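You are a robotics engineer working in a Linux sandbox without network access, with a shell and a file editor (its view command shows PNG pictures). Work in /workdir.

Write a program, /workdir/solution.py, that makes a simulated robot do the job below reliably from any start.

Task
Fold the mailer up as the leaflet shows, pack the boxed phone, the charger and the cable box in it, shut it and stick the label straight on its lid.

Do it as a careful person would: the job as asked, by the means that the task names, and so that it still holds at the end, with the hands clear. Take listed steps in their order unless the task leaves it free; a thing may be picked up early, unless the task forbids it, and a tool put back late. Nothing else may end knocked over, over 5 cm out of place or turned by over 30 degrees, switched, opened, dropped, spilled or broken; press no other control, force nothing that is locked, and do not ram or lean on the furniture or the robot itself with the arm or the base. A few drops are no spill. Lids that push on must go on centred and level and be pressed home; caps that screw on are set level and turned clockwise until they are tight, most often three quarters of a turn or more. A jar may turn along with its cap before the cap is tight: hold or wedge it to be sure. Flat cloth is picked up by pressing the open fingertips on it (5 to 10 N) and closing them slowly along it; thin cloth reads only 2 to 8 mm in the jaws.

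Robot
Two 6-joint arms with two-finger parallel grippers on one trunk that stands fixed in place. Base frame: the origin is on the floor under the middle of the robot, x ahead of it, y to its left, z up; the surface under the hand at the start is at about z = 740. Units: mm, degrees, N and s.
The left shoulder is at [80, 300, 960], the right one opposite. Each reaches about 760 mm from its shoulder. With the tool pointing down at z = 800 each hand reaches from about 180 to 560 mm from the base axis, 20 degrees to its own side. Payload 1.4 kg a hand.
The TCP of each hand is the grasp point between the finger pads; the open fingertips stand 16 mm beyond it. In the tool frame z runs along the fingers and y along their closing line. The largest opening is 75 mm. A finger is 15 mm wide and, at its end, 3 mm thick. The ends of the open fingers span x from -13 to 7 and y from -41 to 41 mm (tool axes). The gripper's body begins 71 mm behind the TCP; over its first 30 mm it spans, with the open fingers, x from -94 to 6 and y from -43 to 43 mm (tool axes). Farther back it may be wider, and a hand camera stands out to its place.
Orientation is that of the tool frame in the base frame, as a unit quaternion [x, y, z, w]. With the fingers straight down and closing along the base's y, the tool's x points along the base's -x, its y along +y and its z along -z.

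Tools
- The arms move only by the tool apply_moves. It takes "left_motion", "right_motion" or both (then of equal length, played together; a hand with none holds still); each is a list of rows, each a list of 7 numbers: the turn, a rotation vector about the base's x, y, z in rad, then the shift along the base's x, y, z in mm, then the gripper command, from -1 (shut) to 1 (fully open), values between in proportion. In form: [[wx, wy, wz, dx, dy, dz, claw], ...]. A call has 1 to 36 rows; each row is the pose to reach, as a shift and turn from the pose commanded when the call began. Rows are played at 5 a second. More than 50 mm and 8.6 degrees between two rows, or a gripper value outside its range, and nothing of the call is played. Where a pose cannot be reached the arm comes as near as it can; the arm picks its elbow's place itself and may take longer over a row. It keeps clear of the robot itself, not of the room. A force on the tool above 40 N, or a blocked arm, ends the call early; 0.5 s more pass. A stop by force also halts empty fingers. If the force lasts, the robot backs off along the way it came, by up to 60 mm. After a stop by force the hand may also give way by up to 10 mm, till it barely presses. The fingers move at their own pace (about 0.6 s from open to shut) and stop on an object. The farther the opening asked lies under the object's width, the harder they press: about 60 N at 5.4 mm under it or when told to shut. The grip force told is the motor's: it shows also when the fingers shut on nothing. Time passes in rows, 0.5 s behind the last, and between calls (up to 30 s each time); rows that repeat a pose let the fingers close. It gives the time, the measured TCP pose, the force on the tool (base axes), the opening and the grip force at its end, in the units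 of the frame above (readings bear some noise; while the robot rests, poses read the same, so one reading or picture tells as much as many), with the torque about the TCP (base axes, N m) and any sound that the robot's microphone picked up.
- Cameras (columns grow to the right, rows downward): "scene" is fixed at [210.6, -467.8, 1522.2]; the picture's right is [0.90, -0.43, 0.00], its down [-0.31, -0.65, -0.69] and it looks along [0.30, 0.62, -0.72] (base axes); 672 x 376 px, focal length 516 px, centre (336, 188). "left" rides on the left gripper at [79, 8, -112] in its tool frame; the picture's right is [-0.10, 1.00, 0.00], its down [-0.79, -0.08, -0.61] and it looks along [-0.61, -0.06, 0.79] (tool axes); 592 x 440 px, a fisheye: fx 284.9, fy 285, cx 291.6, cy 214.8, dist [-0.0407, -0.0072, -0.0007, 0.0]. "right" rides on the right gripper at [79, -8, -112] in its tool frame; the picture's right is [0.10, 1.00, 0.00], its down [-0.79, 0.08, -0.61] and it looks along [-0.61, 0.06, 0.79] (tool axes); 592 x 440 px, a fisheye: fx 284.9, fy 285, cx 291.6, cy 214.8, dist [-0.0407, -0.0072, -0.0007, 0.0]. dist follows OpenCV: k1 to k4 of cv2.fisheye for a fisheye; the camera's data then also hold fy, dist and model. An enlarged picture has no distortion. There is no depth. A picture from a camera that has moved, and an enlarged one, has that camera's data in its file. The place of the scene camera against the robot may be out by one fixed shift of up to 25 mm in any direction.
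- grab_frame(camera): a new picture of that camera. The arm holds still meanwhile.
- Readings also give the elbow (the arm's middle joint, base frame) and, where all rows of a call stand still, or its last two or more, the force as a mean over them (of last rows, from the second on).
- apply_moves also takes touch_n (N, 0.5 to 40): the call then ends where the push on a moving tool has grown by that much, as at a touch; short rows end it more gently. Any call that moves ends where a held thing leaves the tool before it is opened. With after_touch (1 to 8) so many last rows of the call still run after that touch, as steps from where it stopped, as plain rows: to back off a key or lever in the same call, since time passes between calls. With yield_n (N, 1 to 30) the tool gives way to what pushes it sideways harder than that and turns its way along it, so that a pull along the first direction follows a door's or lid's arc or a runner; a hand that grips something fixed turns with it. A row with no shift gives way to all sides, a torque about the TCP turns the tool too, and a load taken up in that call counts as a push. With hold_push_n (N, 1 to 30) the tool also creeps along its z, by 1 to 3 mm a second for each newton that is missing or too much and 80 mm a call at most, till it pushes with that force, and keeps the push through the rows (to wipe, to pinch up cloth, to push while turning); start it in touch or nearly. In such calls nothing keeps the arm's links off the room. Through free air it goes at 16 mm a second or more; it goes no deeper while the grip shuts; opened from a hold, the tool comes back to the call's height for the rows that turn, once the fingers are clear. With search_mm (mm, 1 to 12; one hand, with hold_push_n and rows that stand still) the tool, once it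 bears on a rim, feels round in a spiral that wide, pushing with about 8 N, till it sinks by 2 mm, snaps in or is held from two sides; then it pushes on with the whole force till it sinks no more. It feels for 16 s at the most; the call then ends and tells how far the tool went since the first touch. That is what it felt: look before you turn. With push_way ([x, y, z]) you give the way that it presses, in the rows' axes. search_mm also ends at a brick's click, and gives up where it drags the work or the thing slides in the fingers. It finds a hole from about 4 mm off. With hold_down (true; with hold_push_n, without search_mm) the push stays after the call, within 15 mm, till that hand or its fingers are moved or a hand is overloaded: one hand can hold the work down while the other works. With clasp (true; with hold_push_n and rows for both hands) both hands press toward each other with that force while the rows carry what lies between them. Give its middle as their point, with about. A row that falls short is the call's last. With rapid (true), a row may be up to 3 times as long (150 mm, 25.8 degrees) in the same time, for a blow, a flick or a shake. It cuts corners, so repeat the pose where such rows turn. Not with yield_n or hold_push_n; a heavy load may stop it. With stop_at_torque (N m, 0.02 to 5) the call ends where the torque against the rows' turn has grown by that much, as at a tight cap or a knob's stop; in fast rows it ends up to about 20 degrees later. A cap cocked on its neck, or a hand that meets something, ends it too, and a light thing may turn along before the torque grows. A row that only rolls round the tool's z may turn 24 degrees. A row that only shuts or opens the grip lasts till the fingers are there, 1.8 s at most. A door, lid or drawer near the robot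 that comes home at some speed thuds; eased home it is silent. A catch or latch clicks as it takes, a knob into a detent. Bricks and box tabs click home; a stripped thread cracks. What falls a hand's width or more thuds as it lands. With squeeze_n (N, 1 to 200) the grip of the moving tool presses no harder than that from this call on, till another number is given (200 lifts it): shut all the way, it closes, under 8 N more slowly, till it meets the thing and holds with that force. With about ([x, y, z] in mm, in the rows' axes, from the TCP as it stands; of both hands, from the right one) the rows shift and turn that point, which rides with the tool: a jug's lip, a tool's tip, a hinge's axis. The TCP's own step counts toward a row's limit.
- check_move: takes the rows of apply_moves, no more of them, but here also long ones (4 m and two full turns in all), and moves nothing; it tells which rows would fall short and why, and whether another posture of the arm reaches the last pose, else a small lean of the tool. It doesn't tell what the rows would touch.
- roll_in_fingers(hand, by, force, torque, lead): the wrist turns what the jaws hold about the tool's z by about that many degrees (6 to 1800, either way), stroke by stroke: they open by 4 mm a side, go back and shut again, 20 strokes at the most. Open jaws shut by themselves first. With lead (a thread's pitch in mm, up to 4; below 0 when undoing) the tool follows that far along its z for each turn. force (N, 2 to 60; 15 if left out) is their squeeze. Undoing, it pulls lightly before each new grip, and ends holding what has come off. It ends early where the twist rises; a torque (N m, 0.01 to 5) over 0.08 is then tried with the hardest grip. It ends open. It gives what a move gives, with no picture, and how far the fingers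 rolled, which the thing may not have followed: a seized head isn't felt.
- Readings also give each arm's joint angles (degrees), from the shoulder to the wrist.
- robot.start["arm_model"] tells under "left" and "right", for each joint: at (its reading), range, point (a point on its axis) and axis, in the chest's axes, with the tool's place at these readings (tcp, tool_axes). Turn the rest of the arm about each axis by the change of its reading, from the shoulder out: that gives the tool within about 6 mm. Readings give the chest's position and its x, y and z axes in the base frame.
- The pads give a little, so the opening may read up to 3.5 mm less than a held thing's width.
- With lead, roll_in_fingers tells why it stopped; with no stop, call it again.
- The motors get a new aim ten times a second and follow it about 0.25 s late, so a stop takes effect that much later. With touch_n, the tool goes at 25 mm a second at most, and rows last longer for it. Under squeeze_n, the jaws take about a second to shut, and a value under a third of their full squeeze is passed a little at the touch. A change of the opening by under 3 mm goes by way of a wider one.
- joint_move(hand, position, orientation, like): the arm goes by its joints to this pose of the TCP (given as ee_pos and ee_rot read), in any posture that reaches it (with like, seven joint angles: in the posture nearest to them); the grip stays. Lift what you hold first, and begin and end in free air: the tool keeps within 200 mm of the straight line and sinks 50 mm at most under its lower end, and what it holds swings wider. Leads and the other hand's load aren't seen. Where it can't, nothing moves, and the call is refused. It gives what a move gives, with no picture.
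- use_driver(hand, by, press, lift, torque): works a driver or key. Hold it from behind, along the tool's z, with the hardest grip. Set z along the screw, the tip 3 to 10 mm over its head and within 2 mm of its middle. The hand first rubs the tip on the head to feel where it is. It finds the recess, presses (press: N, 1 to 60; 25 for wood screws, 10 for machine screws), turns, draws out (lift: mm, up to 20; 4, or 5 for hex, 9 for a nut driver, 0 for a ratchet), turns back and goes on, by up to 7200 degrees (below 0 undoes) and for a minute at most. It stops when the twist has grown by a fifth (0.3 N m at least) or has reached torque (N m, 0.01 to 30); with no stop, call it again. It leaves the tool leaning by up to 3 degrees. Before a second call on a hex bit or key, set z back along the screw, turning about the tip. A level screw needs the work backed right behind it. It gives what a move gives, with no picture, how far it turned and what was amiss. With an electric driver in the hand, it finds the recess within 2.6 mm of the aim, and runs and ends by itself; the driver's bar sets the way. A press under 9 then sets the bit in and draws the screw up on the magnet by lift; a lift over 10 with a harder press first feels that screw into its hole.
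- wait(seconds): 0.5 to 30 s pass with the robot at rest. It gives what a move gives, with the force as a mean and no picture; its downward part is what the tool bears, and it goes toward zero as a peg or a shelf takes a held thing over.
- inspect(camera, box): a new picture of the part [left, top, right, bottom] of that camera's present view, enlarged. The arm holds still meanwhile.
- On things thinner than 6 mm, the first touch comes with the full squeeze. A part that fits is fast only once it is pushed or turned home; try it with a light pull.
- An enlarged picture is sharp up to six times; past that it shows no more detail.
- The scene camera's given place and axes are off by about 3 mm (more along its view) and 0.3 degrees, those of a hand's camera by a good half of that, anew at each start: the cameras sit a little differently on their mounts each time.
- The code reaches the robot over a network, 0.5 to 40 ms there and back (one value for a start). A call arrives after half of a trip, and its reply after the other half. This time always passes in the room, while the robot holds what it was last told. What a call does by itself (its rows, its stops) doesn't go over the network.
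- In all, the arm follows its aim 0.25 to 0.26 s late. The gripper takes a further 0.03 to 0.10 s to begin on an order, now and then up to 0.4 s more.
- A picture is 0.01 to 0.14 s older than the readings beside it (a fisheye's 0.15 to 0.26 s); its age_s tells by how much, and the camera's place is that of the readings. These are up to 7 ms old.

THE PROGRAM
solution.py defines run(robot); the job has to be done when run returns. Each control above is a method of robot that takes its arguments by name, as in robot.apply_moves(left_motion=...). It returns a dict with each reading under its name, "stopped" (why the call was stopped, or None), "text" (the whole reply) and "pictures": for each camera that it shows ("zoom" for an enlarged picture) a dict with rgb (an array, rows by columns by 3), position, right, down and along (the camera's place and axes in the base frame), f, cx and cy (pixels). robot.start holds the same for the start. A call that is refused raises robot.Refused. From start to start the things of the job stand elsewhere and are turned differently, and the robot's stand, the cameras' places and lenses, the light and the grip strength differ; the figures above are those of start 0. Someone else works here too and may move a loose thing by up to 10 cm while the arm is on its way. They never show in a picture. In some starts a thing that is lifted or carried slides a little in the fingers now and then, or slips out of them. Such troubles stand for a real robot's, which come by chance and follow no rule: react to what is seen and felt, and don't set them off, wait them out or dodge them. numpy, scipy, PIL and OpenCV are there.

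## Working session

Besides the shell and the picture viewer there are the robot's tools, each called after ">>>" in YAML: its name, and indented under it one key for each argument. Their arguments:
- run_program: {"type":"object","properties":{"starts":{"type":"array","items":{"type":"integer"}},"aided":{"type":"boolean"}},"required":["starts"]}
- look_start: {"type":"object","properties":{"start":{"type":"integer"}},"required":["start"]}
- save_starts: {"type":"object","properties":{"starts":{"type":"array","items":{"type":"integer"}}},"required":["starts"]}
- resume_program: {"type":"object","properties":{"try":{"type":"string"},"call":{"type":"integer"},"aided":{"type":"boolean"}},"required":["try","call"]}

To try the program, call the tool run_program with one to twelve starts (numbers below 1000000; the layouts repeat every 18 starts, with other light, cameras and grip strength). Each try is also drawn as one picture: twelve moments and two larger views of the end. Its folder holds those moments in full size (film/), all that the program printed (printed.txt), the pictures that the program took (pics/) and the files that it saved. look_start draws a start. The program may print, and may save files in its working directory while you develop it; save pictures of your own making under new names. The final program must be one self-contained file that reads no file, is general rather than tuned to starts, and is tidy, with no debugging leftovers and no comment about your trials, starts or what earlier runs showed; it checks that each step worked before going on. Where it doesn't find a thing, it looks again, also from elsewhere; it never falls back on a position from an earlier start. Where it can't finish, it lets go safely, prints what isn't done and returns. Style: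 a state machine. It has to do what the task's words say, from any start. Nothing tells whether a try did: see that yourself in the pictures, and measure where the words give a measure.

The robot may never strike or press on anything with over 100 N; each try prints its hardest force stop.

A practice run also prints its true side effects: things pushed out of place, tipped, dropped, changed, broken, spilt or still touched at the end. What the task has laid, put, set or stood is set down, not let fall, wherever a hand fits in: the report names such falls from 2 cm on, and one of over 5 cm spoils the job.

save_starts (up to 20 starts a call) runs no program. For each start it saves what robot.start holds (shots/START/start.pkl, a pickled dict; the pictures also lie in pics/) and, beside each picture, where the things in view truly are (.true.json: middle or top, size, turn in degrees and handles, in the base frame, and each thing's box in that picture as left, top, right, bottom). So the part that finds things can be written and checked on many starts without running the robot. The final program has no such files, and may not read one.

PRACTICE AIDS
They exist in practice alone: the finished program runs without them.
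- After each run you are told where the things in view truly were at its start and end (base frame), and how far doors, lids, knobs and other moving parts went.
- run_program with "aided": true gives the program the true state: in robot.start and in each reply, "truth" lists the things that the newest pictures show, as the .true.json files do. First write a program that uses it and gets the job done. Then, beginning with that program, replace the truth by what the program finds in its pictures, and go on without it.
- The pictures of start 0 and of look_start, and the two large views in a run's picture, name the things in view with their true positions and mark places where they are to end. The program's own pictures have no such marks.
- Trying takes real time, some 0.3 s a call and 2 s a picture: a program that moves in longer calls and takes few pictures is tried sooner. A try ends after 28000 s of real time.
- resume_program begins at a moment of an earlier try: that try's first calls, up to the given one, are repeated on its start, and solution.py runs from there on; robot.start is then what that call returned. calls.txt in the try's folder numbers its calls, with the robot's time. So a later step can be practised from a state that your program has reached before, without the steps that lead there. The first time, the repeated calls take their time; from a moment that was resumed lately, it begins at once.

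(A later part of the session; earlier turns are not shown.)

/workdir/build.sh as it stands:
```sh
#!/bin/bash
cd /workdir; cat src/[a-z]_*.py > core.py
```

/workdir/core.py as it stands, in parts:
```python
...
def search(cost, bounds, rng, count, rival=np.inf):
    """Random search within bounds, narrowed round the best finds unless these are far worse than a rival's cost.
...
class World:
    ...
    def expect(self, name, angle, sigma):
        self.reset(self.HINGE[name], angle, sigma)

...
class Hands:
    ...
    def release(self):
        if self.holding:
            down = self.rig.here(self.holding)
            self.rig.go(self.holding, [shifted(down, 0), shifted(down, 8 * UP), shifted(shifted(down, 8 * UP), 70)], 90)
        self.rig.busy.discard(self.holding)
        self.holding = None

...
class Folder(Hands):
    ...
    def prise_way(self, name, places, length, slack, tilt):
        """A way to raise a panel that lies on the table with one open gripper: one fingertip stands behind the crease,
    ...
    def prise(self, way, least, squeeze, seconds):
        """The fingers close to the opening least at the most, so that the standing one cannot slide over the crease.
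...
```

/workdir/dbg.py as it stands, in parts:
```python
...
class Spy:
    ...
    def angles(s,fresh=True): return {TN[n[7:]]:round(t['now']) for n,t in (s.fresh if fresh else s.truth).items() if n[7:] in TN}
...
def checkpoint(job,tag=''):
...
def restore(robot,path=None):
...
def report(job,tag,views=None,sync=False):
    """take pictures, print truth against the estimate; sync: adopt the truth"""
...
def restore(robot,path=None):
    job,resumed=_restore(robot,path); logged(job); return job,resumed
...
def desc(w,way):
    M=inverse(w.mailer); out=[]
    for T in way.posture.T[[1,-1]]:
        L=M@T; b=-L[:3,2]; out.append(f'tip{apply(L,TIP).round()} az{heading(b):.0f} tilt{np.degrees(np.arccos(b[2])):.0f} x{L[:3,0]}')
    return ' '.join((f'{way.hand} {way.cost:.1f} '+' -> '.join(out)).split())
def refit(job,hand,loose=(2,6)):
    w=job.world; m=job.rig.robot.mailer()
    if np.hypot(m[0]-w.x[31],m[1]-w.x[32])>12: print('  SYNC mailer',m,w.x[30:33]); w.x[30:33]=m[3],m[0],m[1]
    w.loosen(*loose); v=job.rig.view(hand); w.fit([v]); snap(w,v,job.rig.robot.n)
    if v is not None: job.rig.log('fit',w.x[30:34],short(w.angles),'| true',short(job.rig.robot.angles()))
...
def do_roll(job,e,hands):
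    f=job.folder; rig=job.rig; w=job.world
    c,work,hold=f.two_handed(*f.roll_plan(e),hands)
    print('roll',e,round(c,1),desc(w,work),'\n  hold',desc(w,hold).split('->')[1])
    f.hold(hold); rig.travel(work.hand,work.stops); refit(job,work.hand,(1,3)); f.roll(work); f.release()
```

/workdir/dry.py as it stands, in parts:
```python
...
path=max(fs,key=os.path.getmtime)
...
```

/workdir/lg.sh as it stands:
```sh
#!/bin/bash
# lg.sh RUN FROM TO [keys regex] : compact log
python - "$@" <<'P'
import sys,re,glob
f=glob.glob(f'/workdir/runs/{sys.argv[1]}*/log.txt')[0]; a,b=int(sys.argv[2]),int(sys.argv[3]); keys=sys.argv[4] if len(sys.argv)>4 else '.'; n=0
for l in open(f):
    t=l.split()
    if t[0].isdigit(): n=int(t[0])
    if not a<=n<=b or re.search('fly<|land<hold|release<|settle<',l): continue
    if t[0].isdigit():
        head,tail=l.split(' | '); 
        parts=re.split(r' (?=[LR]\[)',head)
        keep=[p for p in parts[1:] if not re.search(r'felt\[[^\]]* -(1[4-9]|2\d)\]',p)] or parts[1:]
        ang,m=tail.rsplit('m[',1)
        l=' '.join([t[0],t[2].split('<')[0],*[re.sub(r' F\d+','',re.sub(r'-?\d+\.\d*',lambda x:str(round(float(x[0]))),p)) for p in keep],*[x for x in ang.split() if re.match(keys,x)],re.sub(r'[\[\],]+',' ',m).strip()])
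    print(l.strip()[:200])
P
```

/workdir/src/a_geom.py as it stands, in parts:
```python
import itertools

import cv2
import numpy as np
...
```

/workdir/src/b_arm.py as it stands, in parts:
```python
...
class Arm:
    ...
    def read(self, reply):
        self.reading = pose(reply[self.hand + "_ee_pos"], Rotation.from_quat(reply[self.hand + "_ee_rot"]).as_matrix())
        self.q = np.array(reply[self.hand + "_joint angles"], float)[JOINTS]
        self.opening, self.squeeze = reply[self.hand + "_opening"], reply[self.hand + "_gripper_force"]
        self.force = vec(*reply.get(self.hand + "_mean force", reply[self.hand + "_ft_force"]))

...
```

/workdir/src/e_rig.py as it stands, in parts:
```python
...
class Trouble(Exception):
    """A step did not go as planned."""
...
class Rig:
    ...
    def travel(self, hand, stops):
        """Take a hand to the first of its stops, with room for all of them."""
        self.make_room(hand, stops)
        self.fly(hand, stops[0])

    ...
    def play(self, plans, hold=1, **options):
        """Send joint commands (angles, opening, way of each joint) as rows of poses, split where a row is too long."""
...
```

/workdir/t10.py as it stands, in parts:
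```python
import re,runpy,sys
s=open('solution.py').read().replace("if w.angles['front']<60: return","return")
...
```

View /workdir/runs/056_start10/film.png

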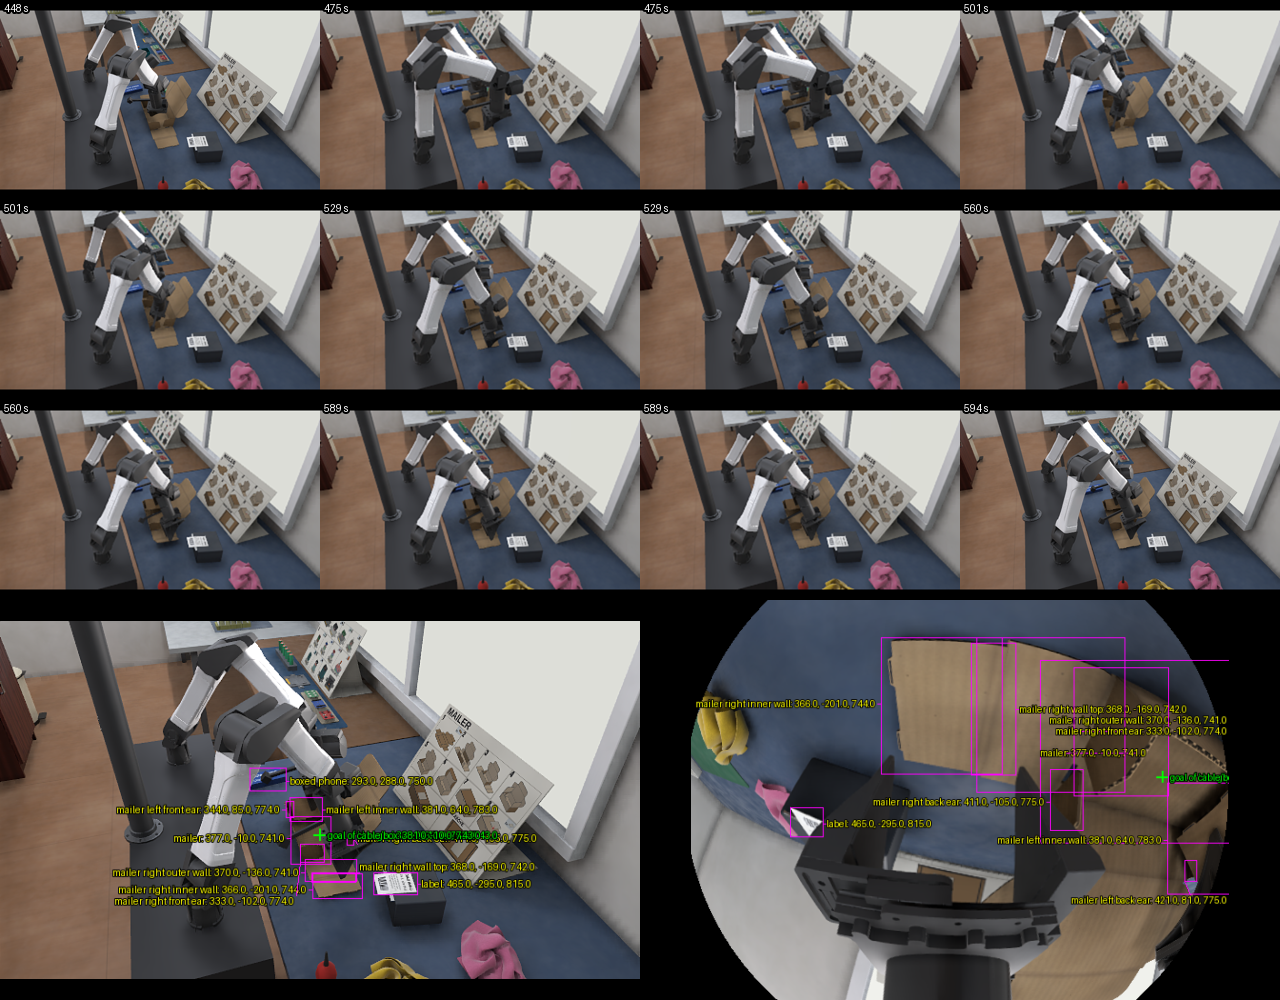

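```bash
cd /workdir; cat src/e_rig.py; cat dbg.py
```

```text
# ---------------------------------------------------------------- moving and looking

class Trouble(Exception):
    """A step did not go as planned."""


class Stop:
    """A pose on a hand's way, with the opening of its fingers and the force and torque (N mm) at their tip.
    shape gives the hinge angles that will have changed by then, touch the panels and things that it may touch."""

    def __init__(self, T, grip=0.0, press=(0, 0, 0), shape=None, touch=(), torque=(0, 0, 0)):
        self.T, self.grip, self.shape, self.touch = T, grip, shape or {}, touch
        self.press, self.torque = vec(*press), vec(*torque)

    @property
    def load(self):
        """What the press and the torque do, in N m, over a radian of turn and a degree's worth of shift."""
        return np.concatenate([self.torque, np.degrees(self.press)]) / 1000


def tip_at(p, R, tip=TIP):
    """Tool pose with orientation R that puts the tool point tip at p."""
    return pose(p - R @ tip, R)


class Rig:
    """Moves the hands to true poses, making up for the joints' offsets and friction, and takes the pictures."""

    def __init__(self, robot):
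        self.robot = robot
        self.arms = {hand: Arm(robot.start, hand) for hand in HANDS}
        self.world = World(self.arms)
        self.goal = {hand: None for hand in HANDS}
        self.heard = ""
        self.busy = set()                                   # hands that hold or press something
        self.boxes = {"crossbar": CROSSBAR}                 # what stands about: its pose and half size
        self.rng = np.random.default_rng(0)

    def here(self, hand):
        return self.goal[hand] or Stop(self.world.tool(hand), self.arms[hand].grip)

    def posture(self, hand, stops=None):
        stops = stops or [Stop(self.world.tool(hand), self.arms[hand].opening)]
        return Posture(self.arms[hand], self.arms[hand].solve(np.array([s.T for s in stops])), [s.grip for s in stops])

    def commanded(self, hand, stops):
        """The postures that the robot is told to take for these stops. It keeps these clear of itself, not the true ones."""
        return Posture(self.arms[hand], np.array([self.aim(hand, stop)[1] for stop in stops]), [stop.grip for stop in stops])

    def aim(self, hand, stop):
        """True joint angles at a stop, and their command: less the offsets, plus what the weight and the press take."""
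        arm = self.arms[hand]
        q = arm.solve(stop.T)
        torque = stop.load @ arm.jacobian(q, apply(stop.T, TIP)) if stop.load.any() else 0
        return q, q - self.world.offset(hand) + SAG + np.degrees(torque / STIFFNESS)

    def rate(self, hand, stops, clouds):
        """Cost of a way for a hand, by its margins to the joints' limits and to all but the other arm; its posture.
        clouds keeps the mailer's shapes from one call to the next."""
        posture = self.posture(hand, stops)
        cost = shortfall(self.arms[hand].margin(posture.q - self.world.offset(hand)), 3, 15)
        cost += PROHIBITIVE * (np.abs(np.diff(posture.q, axis=0)) > 100).any()
        if cost >= PROHIBITIVE:
            return cost + 3 * PROHIBITIVE, posture
        cost += shortfall(posture.from_table(self.world.table), 4, 10)
        for name, box in self.boxes.items():
            clear = [name not in stop.touch for stop in stops]
            if any(clear):
                cost += shortfall(posture.from_box(*box)[clear], 6, 25)
        if cost >= PROHIBITIVE:
            return cost + PROHIBITIVE, posture
        gaps = []
        for k, stop in enumerate(stops):
            key = tuple(sorted(stop.shape.items())), tuple(stop.touch)
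            if key not in clouds:
                clouds[key] = card_cloud(self.world.frames(**stop.shape), stop.touch)
            gaps.append(posture.from_cloud(clouds[key], slice(k, k + 1)))
        return cost + shortfall(gaps, -3, 10), posture

    def make_room(self, hand, stops):
        """Take the other hand aside if it is in the way of these stops, unless it is at work."""
        other = OTHER[hand]
        if other not in self.busy and self.posture(hand, stops).from_arm(self.posture(other)).min() < 25:
            self.park(other)

    def park(self, hand):
        self.fly(hand, Stop(pose((320, 290 * SIDE[hand], 930), DOWN), self.arms[hand].grip))

    def travel(self, hand, stops):
        """Take a hand to the first of its stops, with room for all of them."""
        self.make_room(hand, stops)
        self.fly(hand, stops[0])

    def fly(self, hand, stop, speed=260.0):
        """Take a hand through free air to a stop, round whatever is in the way."""
        arm, other = self.arms[hand], self.posture(OTHER[hand])
        told = Posture(self.arms[OTHER[hand]], self.arms[OTHER[hand]].command, other.opening[0])
        cloud, offset = card_cloud(self.world.frames()), self.world.offset(hand)
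        start, goal, opening = arm.solve(self.here(hand).T), arm.solve(stop.T), max(stop.grip, arm.grip)
        if np.abs(goal - start).max() < 0.2 and stop.grip == arm.grip:
            return

        def room(q):
            posture = Posture(arm, q, opening)
            gaps = [posture.from_box(*box) for box in self.boxes.values()]
            gaps += [posture.from_arm(other), Posture(arm, q - offset, opening).from_arm(told) - 20]
            return np.array([*gaps, posture.from_table(self.world.table, True), posture.from_cloud(cloud)]), posture
        at_ends, ends = room(np.array([start, goal]))

        def between(a, b, step):
            P = Posture(arm, np.array([a, (a + b) / 2, b]), opening).points
            length = np.linalg.norm(np.diff(P, axis=0), axis=-1).sum(0).max()
            return np.linspace(a, b, int(max(length / step, np.abs(b - a).max() / 7)) + 2)[1:]

        def free(a, b):
            q = between(a, b, 14)
            for part in (q[1::4], np.delete(q, np.s_[1::4], 0)):
                if len(part):
                    gaps, posture = room(part)
                    away = np.linalg.norm(posture.T[:, None, :3, 3] - ends.T[:, :3, 3], axis=-1)
                    if (gaps < np.minimum((at_ends[:, None] - 2 + 0.15 * away).min(-1), 22)).any():
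                        return False
            return True
        low, high = np.maximum(arm.low, (-90, -60, 30, -90, 20, -120)) + offset + 4, np.minimum(arm.high, 160) + offset - 4
        path = find_path(start, goal, free, low, high, self.rng)
        if path is None:
            raise Trouble(f"there is no free way for the {hand} hand")
        q = np.concatenate([between(a, b, speed / 5) for a, b in zip([start] + path, path)])
        self.follow({hand: [Stop(T, stop.grip) for T in arm.forward(q)]})
        if arm.checks < 4:
            arm.checks += 1
            arm.command = arm.command + (arm.q + SAG + FRICTION * arm.way - arm.command) / arm.checks

    def densify(self, hand, stops, speed):
        """The stops joined by straight lines of the fingertip, in steps of one row."""
        rows, last = [], self.here(hand)
        for stop in stops:
            A, B = last.T @ pose(TIP), stop.T @ pose(TIP)
            distance, angle = gap(A, B)
            needs = distance * 5 / speed, angle / 7, abs(stop.grip - last.grip) / 20, np.linalg.norm(stop.press - last.press) / 2.6
            count = max(1, int(np.ceil(max(needs) - 0.05)))
            for f in np.arange(1, count + 1) / count:
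                rows.append(Stop(blend(A, B, f) @ pose(-TIP), last.grip + (stop.grip - last.grip) * f,
                                 last.press + (stop.press - last.press) * f, torque=last.torque + (stop.torque - last.torque) * f))
            last = stop
        return rows

    def commands(self, hand, rows):
        """Joint commands for the rows: ahead of the wanted angles by the friction, and by what the press takes."""
        arm, offset = self.arms[hand], self.world.offset(hand)
        way, q, out = arm.way.copy(), self.world.true_joints(hand, arm.q, arm.way), []
        if self.goal[hand] is not None and self.goal[hand].load.any():
            q = arm.solve(self.goal[hand].T)
        turned_at = q.copy()
        for row in rows:
            q, command = self.aim(hand, row)
            if arm.margin(q - offset) < -2:
                raise Trouble(f"the {hand} arm cannot reach {row.T[:3, 3].round()}")
            moving = np.abs(q - turned_at) > 0.12
            way = np.where(moving, np.sign(q - turned_at), way)
            turned_at = np.where(moving, q, turned_at)
            out.append((np.clip(command + (FRICTION + LASH) * way, arm.low + 0.3, arm.high - 0.3), row.grip, way))
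        return out

    def move(self, speed=150.0, hold=1, **stops):
        """Take each hand named through its stops, at speed mm a second."""
        self.follow({hand: self.densify(hand, way, speed) for hand, way in stops.items()}, hold)

    def go(self, hand, stops, speed=100.0, hold=1, **options):
        self.follow({hand: self.densify(hand, stops, speed)}, hold, **options)

    def follow(self, rows, hold=1, **options):
        plans = {hand: self.commands(hand, rows[hand]) for hand in rows}
        for hand in rows:
            self.goal[hand] = rows[hand][-1]
        self.play(plans, hold, **options)

    def felt(self, hand):
        """The force with which the fingertip presses, from how far the joints trail their command."""
        arm = self.arms[hand]
        give = np.degrees(np.degrees(arm.jacobian(arm.q, apply(arm.reading, TIP))[3:].T) / 1000 / STIFFNESS[:, None])
        doubt = vec(0.15, 0.35, 0.35, 0.25, 0.2, 0.2)
        return np.linalg.lstsq(give / doubt[:, None], (arm.command - arm.q - SAG - FRICTION * arm.way) / doubt, rcond=None)[0]

    def settle(self, hand, tolerance=1.2, tries=4):
        """Creep, joint by joint, until the fingertip is where the last move aimed it. Returns how far off it stays."""
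        arm, goal = self.arms[hand], self.goal[hand].T
        for attempt in range(tries + 1):
            now = self.world.tool(hand)
            error = np.concatenate([turn_of(goal[:3, :3] @ now[:3, :3].T), apply(goal, TIP) - apply(now, TIP)])
            if np.linalg.norm(error[3:]) < tolerance or attempt == tries:
                return np.linalg.norm(error[3:])
            weights = vec(0.5, 0.5, 0.5, 1, 1, 1)
            J = arm.jacobian(arm.q, apply(now, TIP)) * weights[:, None]
            best = None
            for flips in itertools.product((1, -1), repeat=6):
                way = np.where(arm.way == 0, 1, arm.way) * flips
                step, miss = nnls(np.vstack([J * way, 0.3 * np.eye(6)]), np.concatenate([error * weights, np.zeros(6)]))
                cost = miss + 0.5 * FRICTION @ (np.array(flips) < 0)
                if best is None or cost < best[0]:
                    best = cost, step * way
            step = np.where(np.abs(best[1]) > 0.02, best[1], 0)
            way = np.where(step == 0, arm.way, np.sign(step))
            command = np.where(way == arm.way, arm.command, arm.q + SAG + FRICTION * way) + step
            self.play({hand: [(command, arm.grip, way)]}, 1)

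    def play(self, plans, hold=1, **options):
        """Send joint commands (angles, opening, way of each joint) as rows of poses, split where a row is too long."""
        length = max(map(len, plans.values())) + hold
        plans = {hand: plan + plan[-1:] * (length - len(plan)) for hand, plan in plans.items()}
        last = {hand: self.arms[hand].command for hand in plans}
        rows = []
        for k in range(length):
            count = 1
            for hand, plan in plans.items():
                distance, angle = gap(self.arms[hand].forward(last[hand]), self.arms[hand].forward(plan[k][0]))
                count = max(count, int(max(distance / 47, angle / 8.1)) + 1)
            for f in np.arange(1, count + 1) / count:
                rows.append({hand: (last[hand] + (plan[k][0] - last[hand]) * f, *plan[k][1:]) for hand, plan in plans.items()})
            last = {hand: plan[k][0] for hand, plan in plans.items()}
        for first in range(0, len(rows), 36):
            self.send(rows[first:first + 36], options)

    def send(self, rows, options):
        motions = {}
        for hand in rows[0]:
            arm = self.arms[hand]
            start = arm.forward(arm.command)
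            motions[hand + "_motion"] = []
            for row in rows:
                T = arm.forward(row[hand][0])
                step = [*np.radians(turn_of(T[:3, :3] @ start[:3, :3].T)), *(T[:3, 3] - start[:3, 3])]
                motions[hand + "_motion"].append([float(x) for x in (*step, np.clip(row[hand][1] / 37.5 - 1, -1, 1))])
        reply = self.robot.apply_moves(**motions, **options)
        self.take(reply)
        short = "out of reach" in reply["text"]
        for hand, (command, grip, way) in rows[-1].items():
            arm = self.arms[hand]
            arm.command, arm.grip, arm.way = command, grip, way
            if reply["stopped"] or short:
                arm.command, arm.checks, self.goal[hand] = arm.q + (not reply["stopped"]) * (SAG + FRICTION * way), 0, None
        if reply["stopped"] or short:
            raise Trouble(f"the move was stopped: {reply['stopped'] or 'out of reach'}")

    def take(self, reply):
        for hand, arm in self.arms.items():
            before = arm.q
            arm.read(reply)
            if np.abs(arm.q - before).max() > 0.25:
                self.world.drift(hand, np.linalg.norm(arm.q - before))
        self.heard += " ".join(line for line in reply["text"].splitlines() if "sound" in line or "heard" in line)

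    def view(self, camera, pic=None):
        """A picture of a camera, with the places of both grippers and arms as that camera's own data have them."""
        pic = pic or self.robot.grab_frame(camera=camera)["pictures"][camera]
        world = self.world
        if camera == "scene":
            D = inverse(twist(world.x[World.SCENE], pic["position"]))
        else:
            D = self.arms[camera].reading @ inverse(world.tool(camera))
        hands = [(D @ world.tool(hand), self.arms[hand].opening) for hand in HANDS]
        balls = [(apply(D, centre), radius) for hand in HANDS if hand != camera
                 for centre, radius in zip(self.posture(hand).balls[0], BALL_SIZE)]
        if camera == "scene":
            return View(camera, pic, hands, balls)
        arm = self.arms[camera]
        view = View(camera, pic, hands, balls, arm.q.copy(), arm.way.copy())
        if arm.opening < 0.4 and camera not in self.busy and len(world.tip_marks[camera]) < 9:
            world.tip_marks[camera] += [mark for mark in [view.tip_mark(arm.reading)] if mark is not None]
        return view

    def close_up(self, centre, radius):
        """An enlarged picture of the scene camera round a point."""
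        pic = self.robot.start["pictures"]["scene"]
        height, width = pic["rgb"].shape[:2]
        half = min(pic["f"] * radius / np.linalg.norm(centre - pic["position"]), height / 2) * vec(width / height, 1)
        middle = np.clip(project(centre, pic)[0], half, vec(width, height) - half)
        reply = self.robot.inspect(camera="scene", box=[int(x) for x in (*(middle - half), *(middle + half))])
        return self.view("scene", reply["pictures"]["zoom"])
from core import *
import core, pickle, json, os, glob, time
np.set_printoptions(precision=1,suppress=True,linewidth=170)
TN={'front wall':'front','back wall':'back','lid':'lid','tuck flap':'flap'}
for n,e in (('right','R'),('left','L')):
    TN.update({f'{n} front ear':'front ear'+e,f'{n} back ear':'back ear'+e,f'{n} lid wing':'wing'+e,f'{n} outer wall':'outer'+e,f'{n} wall top':'top'+e,f'{n} inner wall':'inner'+e})
def draw(pic,frames,scale=1):
    im=cv2.resize(pic['rgb'][...,::-1],None,fx=scale,fy=scale,interpolation=cv2.INTER_CUBIC)
    _,Q,X,kind=visible_edges(frames,pic['position'])
    for p,k in zip(project(Q,pic),kind):
        if np.abs(p).max()<2000: cv2.circle(im,(int((p[0]+.5)*scale*4-2),int((p[1]+.5)*scale*4-2)),3,[(0,0,255),(0,255,0),(255,0,0)][k],-1,cv2.LINE_AA,2)
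    return im
class Spy:
    """wraps robot: keeps the newest truth, counts calls"""
    def __init__(s,robot,n=0,start=None):
        s.r=robot; s.start=start or robot.start; s.Refused=robot.Refused; s.truth={}; s.fresh={}; s.n=n; s.note(robot.start); s.last=robot.start
    def note(s,r):
        t=r.get('truth')
        if t is None: return
        if isinstance(t,dict): t=t['things']
        s.fresh={x['name']:x for x in t}; s.truth.update(s.fresh)
    def __getattr__(s,k):
        f=getattr(s.r,k)
        def g(**kw):
            r=f(**kw); s.n+=1; s.note(r)
            if 'clock' in r: s.last=r
            if r.get('stopped'): print('STOPPED',s.n,r['stopped'])
            ex=[l for l in r['text'].splitlines() if not l.startswith(('left_','right_','left joints','right joints','chest','clock','taken','stops so far','stopped in')) and 'times; it has' not in l]
            if ex and k in('apply_moves','wait'): print('TEXT',s.n,ex)
            return r
        return g
    def angles(s,fresh=True): return {TN[n[7:]]:round(t['now']) for n,t in (s.fresh if fresh else s.truth).items() if n[7:] in TN}
    def mailer(s):
        m=s.truth['mailer']; return [int(x) for x in (*m['centre'],m['yaw'],m['tilt'])]
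def tip(rig,h): return apply(inverse(rig.world.mailer),apply(rig.world.tool(h),TIP))
def lean(az,tilt,roll=0): return yaw_turn(az)@turn([0,-tilt,0])@yaw_turn(roll)@DOWN
def short(A): return ' '.join(f"{k.replace('front ear','fe').replace('back ear','be')}={v:.0f}" for k,v in A.items() if abs(v)>1.5)
SKIP=('shapes','send','line','log','robot','rig','world','arms','eyes','folder','holding_way')
def parts(job): return {'job':job,'rig':job.rig,'world':job.rig.world,**job.rig.arms,**{k:v for k,v in vars(job).items() if k in('eyes','folder','packer')}}
def checkpoint(job,tag=''):
    r=job.rig.robot; os.makedirs('/workdir/ck',exist_ok=True)
    rep=job.rig.robot.wait(seconds=0.5); job.rig.take(rep)
    def ok(v):
        try: pickle.dumps(v); return True
        except Exception: return False
    st={n:{k:v for k,v in vars(o).items() if k not in SKIP and ok(v)} for n,o in parts(job).items()}
    key=np.array([rep['clock'],*rep['left_ee_pos'],*rep['right_ee_pos']])
    start={k:v for k,v in r.start.items() if k!='pictures'}; start['pictures']={c:{**p,'rgb':p['rgb'] if c=='scene' else None} for c,p in r.start['pictures'].items()}
    pickle.dump((st,r.n,r.truth,start),open('/workdir/ck/'+'_'.join(f'{x:.2f}' for x in key)+'.pkl','wb')); print(f'== CK {tag} call {r.n} t={rep["clock"]:.0f} cpu={time.process_time():.0f}')
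def restore(robot,path=None):
    s=robot.start
    if path is None:
        if s['clock']<0.01: return Job(Spy(robot)),False
        key=np.array([s['clock'],*s['left_ee_pos'],*s['right_ee_pos']])
        fs=glob.glob('/workdir/ck/*.pkl'); d=[np.abs(np.array([float(x) for x in os.path.basename(f)[:-4].split('_')])-key).sum() for f in fs]
        path=fs[int(np.argmin(d))]
        if min(d)>2: print('restore mismatch',min(d))
    st,n,truth,start=pickle.load(open(path,'rb'))
    spy=Spy(robot,n,start); spy.truth={**truth,**spy.truth}; job=Job(spy)
    for name,o in parts(job).items(): vars(o).update(st.get(name,{}))
    return job,True
def truth_boxes(rig,T=None):
    T=T or rig.robot.truth
    for n,k in (('boxed phone','phone'),('charger','charger'),('cable box','cable')):
        t=T[n]; rig.boxes[k]=pose(t['centre'],yaw_turn(t['yaw'])),vec(*t['size'])/2
    t=T['label']; L=pose([*t['centre'][:2],740+40],yaw_turn(t['yaw']))
    rig.boxes['feeder']=L@pose((0,29,0)),vec(60,71,40)
    far=card_cloud(panel_frames(rig.world.mailer,{}))[:,0].max()
    rig.boxes['leaflet']=pose(vec(far+25,0,740),turn([0,-50,0]))@pose((200,0,-10)),vec(200,300,10)
def calibrate(job):
    rig=job.rig; robot=rig.robot; w=rig.world
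    m=robot.truth['mailer']; w.x[30:33]=[m['yaw'],*m['centre'][:2]]
    vs=[rig.view(c,robot.start['pictures'][c]) for c in ('left','right','scene')]
    for v in vs: w.aim(v,8 if v.camera!='scene' else 2)
    v=vs[2]; w.x[27:30]=cross(np.radians(v.rest[:3]),w.mailer[:3,3]-v.raw['position']); v.rest[:]=0
    f,s=w.fit(vs,(12,8,5,3,2,2))
    c=apply(w.mailer,(0,30,0))*[1,1,0]+[10,0,0]
    for tilt,roll,p in ((25,50,(0,120,860)),(20,-40,(-40,110,850)),(30,0,(20,90,840))):
        rig.move(200,**{h:[Stop(pose(c+vec(*p)*[1,SIDE[h],1],lean(-35*SIDE[h],tilt,roll*SIDE[h])),0)] for h in HANDS})
        vs=[rig.view(c) for c in HANDS]
        for v in vs: w.aim(v,3)
        f,s=w.fit(vs)
    print('cal',f.sum(),s.sum(),w.x[30:34],robot.mailer())
    truth_boxes(rig)
NV=[0]
def report(job,tag,views=None,sync=False):
    """take pictures, print truth against the estimate; sync: adopt the truth"""
    rig=job.rig; r=rig.robot; w=rig.world; A={}; vs=[]
    for c in views or ('scene',):
        vs.append(rig.close_up(apply(w.mailer,(0,30,50)),150) if c=='scene' else rig.view(c)); A.update(r.angles())
    print(f'{tag} #{r.n} true: {short(A)} {r.mailer()} L{tip(rig,"left")} R{tip(rig,"right")}')
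    for v in vs: v.maps=v.colour=None
    NV[0]+=1; pickle.dump((w.x.copy(),w.P.copy(),vs,r.angles(False),A,r.mailer(),r.start['arm_model']),open(f'look_{r.n:03d}.pkl','wb'))
    if sync:
        for k,v in A.items(): w.expect(k,v,1)
        m=r.mailer()
        if abs(m[0]-w.x[31])>5 or abs(m[1]-w.x[32])>5 or abs(wrap(m[3]-w.x[30]))>2: print('  mailer moved',w.x[30:33])
    return A
Stop.torque=np.zeros(3)
def logged(job):
    """one line per move into log.txt"""
    rig=job.rig; r=rig.robot; w=rig.world; out=open('log.txt','w',buffering=1)
    def line(hands):
        M=inverse(w.mailer); fr=sys._getframe(2); names=[]
        while fr and fr.f_code.co_name!='run':
            if fr.f_code.co_name not in('send','play','follow','go','move','take'): names.append(fr.f_code.co_name)
            fr=fr.f_back
        s=f'{r.n} t{r.last.get("clock",0):.0f} {"<".join(names[:2])}'
        for h in HANDS:
            a=rig.arms[h]; g=rig.goal[h]
            if h in hands or (g is not None and g.load.any()):
                t=tip(rig,h); e=t-apply(M,apply(g.T,TIP)) if g is not None else vec(0,0,0)
                s+=f' {h[0].upper()}{t} e{e} felt{(M[:3,:3]@rig.felt(h)).round().astype(int)} F{np.linalg.norm(a.force):.0f}'
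                if a.opening>0.3: s+=f' o{a.opening:.1f}/{r.last.get(h+"_gripper_force",0):.0f}'
        out.write(' '.join((s+f' | {short(r.angles())} m{r.mailer()[:2]}{r.mailer()[3:]}').split()).replace('[ ','[')+'\n')
    real=rig.send
    def send(rows,options):
        try: real(rows,options)
        finally: line(rows[0])
    rig.send=send; rig.log=lambda *a:out.write(' '.join(map(str,a))+'\n'); rig.line=lambda:line(())
import sys
_restore=restore
def restore(robot,path=None):
    job,resumed=_restore(robot,path); logged(job); return job,resumed
def snap(w,v,tag):
    if v is not None: cv2.imwrite(f'fit_{tag}.png',draw(w.pic(v),w.frames(),2))
def desc(w,way):
    M=inverse(w.mailer); out=[]
    for T in way.posture.T[[1,-1]]:
        L=M@T; b=-L[:3,2]; out.append(f'tip{apply(L,TIP).round()} az{heading(b):.0f} tilt{np.degrees(np.arccos(b[2])):.0f} x{L[:3,0]}')
    return ' '.join((f'{way.hand} {way.cost:.1f} '+' -> '.join(out)).split())
def refit(job,hand,loose=(2,6)):
    w=job.world; m=job.rig.robot.mailer()
    if np.hypot(m[0]-w.x[31],m[1]-w.x[32])>12: print('  SYNC mailer',m,w.x[30:33]); w.x[30:33]=m[3],m[0],m[1]
    w.loosen(*loose); v=job.rig.view(hand); w.fit([v]); snap(w,v,job.rig.robot.n)
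    if v is not None: job.rig.log('fit',w.x[30:34],short(w.angles),'| true',short(job.rig.robot.angles()))
def do_push(job,name,plans,sec,keep=False,hands=HANDS):
    f=job.folder; rig=job.rig; w=job.world
    c,work,hold=min((f.two_handed(*f.push_plan(name,*p),hands) for p in plans),key=lambda r:r[0])
    print(name,round(c,1),desc(w,work),'\n  hold',desc(w,hold).split('->')[1])
    f.hold(hold); rig.travel(work.hand,work.stops); refit(job,work.hand,(1,3)); f.push(work,name,sec)
    if not keep: f.release()
    return work
def why(job,way):
    rig=job.rig; w=job.world; P=way.posture; a=rig.arms[way.hand]; q=P.q-w.offset(way.hand)
    print('   ',desc(w,way)); print('    margin',a.margin(q).round(),'worst q',q[np.argmin(a.margin(q))].round(),'table',P.from_table(w.table).min().round(),{n:int(P.from_box(*b).min()) for n,b in rig.boxes.items() if P.from_box(*b).min()<25})
    out=[]
    for k,s in enumerate(way.stops):
        g={n:P.from_cloud(apply(w.frames(**s.shape)[n],CARD_POINTS[n]),slice(k,k+1))[0] for n in NAMES if n not in s.touch}; n=min(g,key=g.get); out.append(f'{n}:{g[n]:.0f}')
    print('    card',*out)

def do_roll(job,e,hands):
    f=job.folder; rig=job.rig; w=job.world
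    c,work,hold=f.two_handed(*f.roll_plan(e),hands)
    print('roll',e,round(c,1),desc(w,work),'\n  hold',desc(w,hold).split('->')[1])
    f.hold(hold); rig.travel(work.hand,work.stops); refit(job,work.hand,(1,3)); f.roll(work); f.release()
```

```bash
cd /workdir; head -20 src/a_geom.py; python - <<'EOF'
import re
p='src/e_rig.py'; s=open(p).read()
s=s.replace('''        if reply["stopped"] or short:
            raise Trouble(f"the move was stopped: {reply['stopped'] or 'out of reach'}")
''','''        if "left the tool" in (reply["stopped"] or "") and not self.carrying:
            left = rows[min(int(re.search(r"row (\\d+)", reply["stopped"])[1]), len(rows)) - 1:]
            self.goal = goals
            self.play({hand: [row[hand] for row in left] for hand in rows[0]}, 0, **options)
        elif reply["stopped"] or short:
            raise Trouble(f"the move was stopped: {reply['stopped'] or 'out of reach'}")
''')
s=s.replace('''        short = "out of reach" in reply["text"]
''','''        short, goals = "out of reach" in reply["text"], dict(self.goal)
''')
s=s.replace('''        self.busy = set()   ''','''        self.carrying = False
        self.busy = set()   ''')
open(p,'w').write(s)
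p='src/a_geom.py'; s=open(p).read()
if 'import re' not in s: s=s.replace('import itertools\n','import itertools\nimport re\n',1)
open(p,'w').write(s)
EOF
./build.sh
cat > solution.py <<'EOF'
import sys; sys.path.insert(0,'/workdir')
from dbg import *
def run(robot):
    job,resumed=restore(robot); rig=job.rig; w=rig.world; f=job.folder; robot=rig.robot
    for s,e,h in ((-1,'L','left'),(1,'R','right')):
      try:
        for k in range(3):
            if e=='L': way=f.prise_way('top'+e,[(-8,8)],63.4,3,30)
            else: way=f.prise_way('inner'+e,[(-8,8)],56.7,6,30)
            print(desc(w,way)); rig.travel(way.hand,way.stops); refit(job,way.hand,(2,6)); f.prise(way,66 if e=='L' else 50,9,3)
            w.expect('top'+e,15,5); A=report(job,'prise',(way.hand,),sync=True)
            if w.angles['inner'+e]+w.angles['top'+e]>6: break
        else: continue
        refit(job,way.hand)
        do_roll(job,e,[h]); report(job,'roll'+e,('scene',h),sync=True); print(rig.heard)
      except Trouble as t: print(t); f.release()
      checkpoint(job,'side'+e)
EOF
python dry.py 054 203 2>&1 | tail -8
```

```text
import itertools

import cv2
import numpy as np
from scipy.optimize import nnls
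from scipy.spatial.transform import Rotation

HANDS = ("left", "right")
OTHER = {"left": "right", "right": "left"}
SIDE = {"left": 1, "right": -1}
UP = np.array([0.0, 0.0, 1.0])
DOWN = np.diag([-1.0, 1.0, -1.0])


# ---------------------------------------------------------------- geometry

def vec(*values):
    return np.array(values, float)


Traceback (most recent call last):
  File "/workdir/dry.py", line 6, in <module>
    t=float([l for l in open(f'runs/{run}/calls.txt') if l.split()[0]==str(call)][0].split()[1])
                        ~~~~^^^^^^^^^^^^^^^^^^^^^^^^^
FileNotFoundError: [Errno 2] No such file or directory: 'runs/054/calls.txt'
```

>>> resume_program:
  try: "054_start10"
  call: 203
  aided: true

```text
start 10: the program ran to its end; ended at 604 s after 89 calls; force stops 0; side effects: none; picture: runs/057_start10/film.png
truly, at the start (base frame, mm): mailer middle [359.0, -2.0, 741.0], turned -91.0 degrees; boxed phone middle [293.0, 288.0, 750.0], turned -84.0 degrees; mailer inside top [363.0, -2.0, 743.0], turned -91.0 degrees; charger middle [450.0, 286.0, 753.0], turned 91.0 degrees; cable box middle [505.0, 185.0, 749.0], turned 11.0 degrees; label middle [465.0, -295.0, 815.0], turned -103.0 degrees; mailer right outer wall middle [357.0, -128.0, 741.0], turned to -0.0 degrees (shut 90.0, open 0.0); mailer left inner wall middle [363.0, 190.0, 741.0], turned to 0.0 degrees (shut 90.0, open 0.0); mailer right front ear middle [272.0, -118.0, 741.0], turned to -0.0 degrees (shut 90.0, open 0.0); mailer right wall top middle [357.0, -160.0, 741.0], turned to 0.0 degrees (shut 90.0, open 0.0); mailer left wall top middle [362.0, 157.0, 741.0], turned to 0.0 degrees (shut 90.0, open 0.0); mailer front wall middle [273.0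, 0.0, 741.0], turned to 0.0 degrees (shut 90.0, open 0.0); mailer right inner wall middle [356.0, -193.0, 741.0], turned to 0.0 degrees (shut 90.0, open 0.0); mailer left outer wall middle [362.0, 124.0, 741.0], turned to -0.0 degrees (shut 90.0, open 0.0); mailer left front ear middle [276.0, 118.0, 741.0], turned to -0.0 degrees (shut 90.0, open 0.0); mailer right back ear middle [443.0, -121.0, 741.0], turned to 0.0 degrees (shut 90.0, open 0.0)
truly, at the end (base frame, mm): mailer middle [375.0, -7.0, 741.0], turned -94.0 degrees; boxed phone middle [293.0, 288.0, 750.0], turned -84.0 degrees; mailer inside top [379.0, -7.0, 743.0], turned -94.0 degrees; charger middle [450.0, 286.0, 753.0], turned 91.0 degrees; cable box middle [505.0, 185.0, 749.0], turned 11.0 degrees; label middle [465.0, -295.0, 815.0], turned -103.0 degrees; mailer left back ear middle [423.0, 84.0, 776.0], turned to 85.9 degrees (shut 90.0, open 0.0); mailer right front ear middle [331.0, -98.0, 774.0], turned to 87.8 degrees (shut 90.0, open 0.0); mailer left front ear middle [345.0, 90.0, 774.0], turned to 86.8 degrees (shut 90.0, open 0.0); mailer left lid wing middle [489.0, 92.0, 845.0], turned to -0.1 degrees (shut 90.0, open 0.0); mailer right outer wall middle [366.0, -132.0, 748.0], turned to 12.1 degrees (shut 90.0, open 0.0); mailer left outer wall middle [384.0, 119.0, 742.0], turned to 0.1 degrees (shut 90.0, open 0.0); mailer right back ear middle [410.0, -102.0, 776.0], turned to 91.1 degrees (shut 90.0, open 0.0); mailer back wall middle [441.0, -12.0, 770.0], turned to 73.8 degrees (shut 90.0, open 0.0); mailer right inner wall middle [363.0, -183.0, 780.0], turned to 46.4 degrees (shut 90.0, open 0.0); mailer right wall top middle [364.0, -164.0, 755.0], turned to -0.7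 degrees (shut 90.0, open 0.0)
truly, parts that move: mailer right outer wall turns from 90 (shut) to 0 (open) degrees: -0 at the start, -0.2 to 28.8 on the way, 12.1 at the end; mailer left inner wall turns from 90 (shut) to 0 (open) degrees: 0 at the start, 0 to 14.6 on the way, 1.2 at the end; mailer right front ear turns from 90 (shut) to 0 (open) degrees: -0 at the start, -0 to 90.3 on the way, 87.8 at the end; mailer right wall top turns from 90 (shut) to 0 (open) degrees: 0 at the start, -0.7 to 14.6 on the way, -0.7 at the end; mailer left wall top turns from 90 (shut) to 0 (open) degrees: 0 at the start, 0 to 20.9 on the way, 8.2 at the end; mailer front wall turns from 90 (shut) to 0 (open) degrees: 0 at the start, 0 to 80.3 on the way, 79.8 at the end; mailer right inner wall turns from 90 (shut) to 0 (open) degrees: 0 at the start, -0.1 to 90.6 on the way, 46.4 at the end; mailer left outer wall turns from 90 (shut) to 0 (open) degrees: -0 at the start, -0.2 to 0.1 on the way, 0.1 at the end
left 3.1 tip[-185. -1. 1.] az-102 tilt12 x[ 0. -1. -0.2] -> tip[-179. -1. 20.] az-25 tilt30 x[-0.1 -1. -0.2]
prise #218 true: topL=8 feL=93 beL=95 front=80 back=74 lid=-18 [375, -2, 742, -95, 0] L[-175.8   -2.4   36.3] R[290.3 -31.2 174.2]
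roll L 0.2 left 0.0 tip[-230. -0. 4.] az-153 tilt30 x[ 0. -1. -0.3] -> tip[-93. -19. 83.] az-90 tilt15 x[-0. -1. -0.3] 
  hold  tip[49. 19. 4.] az-52 tilt24 x[ 0.1 -0.9 -0.3]
rollL #247 true: feR=88 feL=87 beR=91 beL=86 front=80 back=74 topL=8 [375, -2, 741, -95, 0] L[-93.5 -17.5  84.5] R[65.  -6.4 74.1]

== CK sideL call 248 t=530 cpu=4
right 3.6 tip[189. 13. 1.] az-82 tilt17 x[-0. -1. -0.3] -> tip[182. 13. 19.] az-146 tilt32 x[ 0.1 -1. -0.3]
prise #262 true: innerR=7 feL=87 beR=91 feR=88 beL=86 topL=8 [375, -6, 742, -95, 0] L[-91.4 -17.1  87.5] R[177.7   7.9  35.2]
roll R 0.7 right 0.5 tip[230. -7. 4.] az-45 tilt34 x[ 0. -0.9 -0.4] -> tip[ 93. -38. 78.] az-90 tilt25 x[ 0. -0.9 -0.4] 
  hold  tip[-49. 29. 4.] az-165 tilt23 x[-0.9 -0.2 -0.4]
rollR #291 true: beL=86 feR=88 feL=87 outerR=12 beR=91 back=74 innerR=46 [375, -7, 741, -94, 0] L[-75.3  26.4  73.5] R[ 90.9 -38.7  80.7]
  mailer moved [-95.1 373.5 -12.5]

== CK sideR call 292 t=604 cpu=7
```

```bash
cd /workdir; ./lg.sh 057 231 400 'outer|top|inner' | grep -v "^fit" | cut -c1-150
```

```text
231 braced L[-87 0 75] e[10 1 1] felt[0 0 0] 375  -2 -95  0
232 braced L[-86 3 71] e[10 4 -1] felt[0 0 -1] o50/0 375  -2 -95  0
233 braced L[-86 -4 51] e[6 -3 -6] felt[0 0 1] o56/0 topL=8 375  -2 -95  0
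234 braced L[-81 -6 40] e[6 -5 -6] felt[0 0 1] o48/0 topL=8 375  -2 -95  0
235 braced L[-74 -2 34] e[7 -1 -4] felt[0 0 -1] o37/0 topL=8 375  -2 -95  0
236 braced L[-77 -6 22] e[4 -5 -6] felt[0 0 0] o33/0 topL=8 375  -2 -95  0
237 braced L[-83 -3 16 ] e[1 -2 -3 ] felt[0 0 -1] o27/0 topL=8 375  -2 -95  0
238 braced L[-89 -4 11] e[0 -3 -4] felt[0 0 1] o18/0 topL=8 375  -2 -95  0
239 braced L[-92 -1 14] e[1 0 -1] felt[0 0 1] o10/0 topL=8 375  -2 -95  0
240 roll L[-92 1 14] e[1 2 -1] felt[0 0 1] o2/24 topL=8 375  -2 -95  0
241 roll L[-97 -2 12] e[-4 0 -3] felt[0 -1 -16] o2/25 R[49 11 -1] e[1 -5 -2] felt[0 1 -17] topL=8 375  -2 -95  0
242 roll L[-96 1 13] e[-3 2 -2] felt[0 -1 1] o2/25 topL=8 375  -2 -95  0
243 roll L[-92 1 18] e[1 2 2] felt[0 1 -2] o36/0 topL=8 375  -2 -95  0
244 roll L[-93 -17 84] e[0 2 1] felt[0 0 0] o36/0 topL=8 375  -2 -95  0
251 land R[190 10 6] e[1 -4 0] felt[0 0 0] o73/0 topL=8 375  -2 -95  0
255 land R[193 7 -1] e[3 -6 1] felt[1 2 -21] o72/0 topL=8 375  -2 -95  0
256 prise R[194 7 -1] e[5 -6 0] felt[1 2 -21] o65/5 topL=8 374  -7 -95  0
257 prise R[184 7 15] e[2 -6 -3] felt[2 2 -19] o62/5 innerR=20 topR=14 topL=8 374  -7 -95  0
259 prise R[192 5 8] e[7 -8 -3] felt[3 1 -20] o63/9 innerR=13 topR=5 topL=8 374  -7 -95  0
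260 prise R[196 8 13] e[11 -5 2] felt[-1 0 -2] o72/0 innerR=7 topL=8 374  -7 -95  0
261 prise R[178 8 35] e[-2 2 1] felt[0 0 -1] o73/0 innerR=7 topL=8 375  -6 -95  0
265 hold L[-49 31 22] e[0 2 2] felt[0 0 -1] innerR=7 375  -6 -95  0
270 roll R[221 -7 5] e[0 0 1] felt[0 0 0] innerR=7 topL=8 375  -6 -95  0
271 braced R[202 0 37] e[7 1 1] felt[-5 1 -3] innerR=27 topR=15 topL=8 375  -6 -95  0
272 braced R[161 -2 48] e[-4 6 8] felt[-4 1 -3] innerR=66 topR=12 outerR=10 375  -6 -95  0
273 braced R[143 0 65] e[-5 8 6] felt[-2 0 -2] innerR=73 topR=12 outerR=25 375  -6 -95  0
274 braced R[117 -2 78] e[-8 7 6] felt[-1 0 -2] innerR=91 topR=12 outerR=29 375  -6 -95  0
275 braced R[84 -8 77] e[-12 0 3] felt[0 0 -1] outerR=12 innerR=46 375  -6 -95  0
276 braced R[85 -8 72] e[-10 0 0] felt[0 0 0] o50/0 outerR=12 innerR=46 375  -6 -95  0
277 braced R[89 -17 51] e[-3 -8 -6] felt[0 0 0] o56/0 outerR=12 innerR=46 375  -6 -95  0
278 braced R[85 -18 40] e[-2 -10 -6] felt[0 0 0] o48/0 outerR=12 innerR=46 375  -6 -95  0
279 braced R[74 -12 36] e[-7 -4 -2] felt[0 0 -1] o37/0 outerR=12 innerR=46 375  -6 -95  0
280 braced R[81 -18 22] e[0 -10 -6] felt[0 0 0] o33/0 outerR=12 innerR=46 375  -6 -95  0
281 braced R[87 -17 14] e[2 -9 -5] felt[0 0 -1] o27/0 outerR=12 innerR=46 375  -6 -95  0
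282 braced R[92 -14 13] e[3 -6 -2] felt[0 1 -2] o18/0 outerR=12 innerR=46 375  -6 -95  0
283 braced R[94 -12 14] e[1 -4 -1] felt[0 1 -1] o10/0 outerR=12 innerR=46 375  -6 -95  0
284 roll R[91 -10 14] e[-2 -2 -1] felt[0 0 0] o2/25 outerR=12 innerR=46 375  -7 -94  0
285 roll L[-52 31 2] e[-1 -1 1 ] felt[0 0 -19] R[91 -14 11] e[-2 -5 -4] felt[0 1 -16] o2/25 outerR=12 innerR=46 375  -7 -94  0
286 roll R[90 -10 14] e[-3 -2 -1] felt[1 0 1] o2/26 outerR=12 innerR=46 375  -7 -94  0
287 roll R[92 -8 16] e[-1 0 1] felt[0 0 -1] o36/0 outerR=12 innerR=46 375  -7 -94  0
288 roll R[90 -38 81] e[-3 0 2] felt[0 1 -1] o36/0 outerR=12 innerR=46 375  -7 -94  0
```

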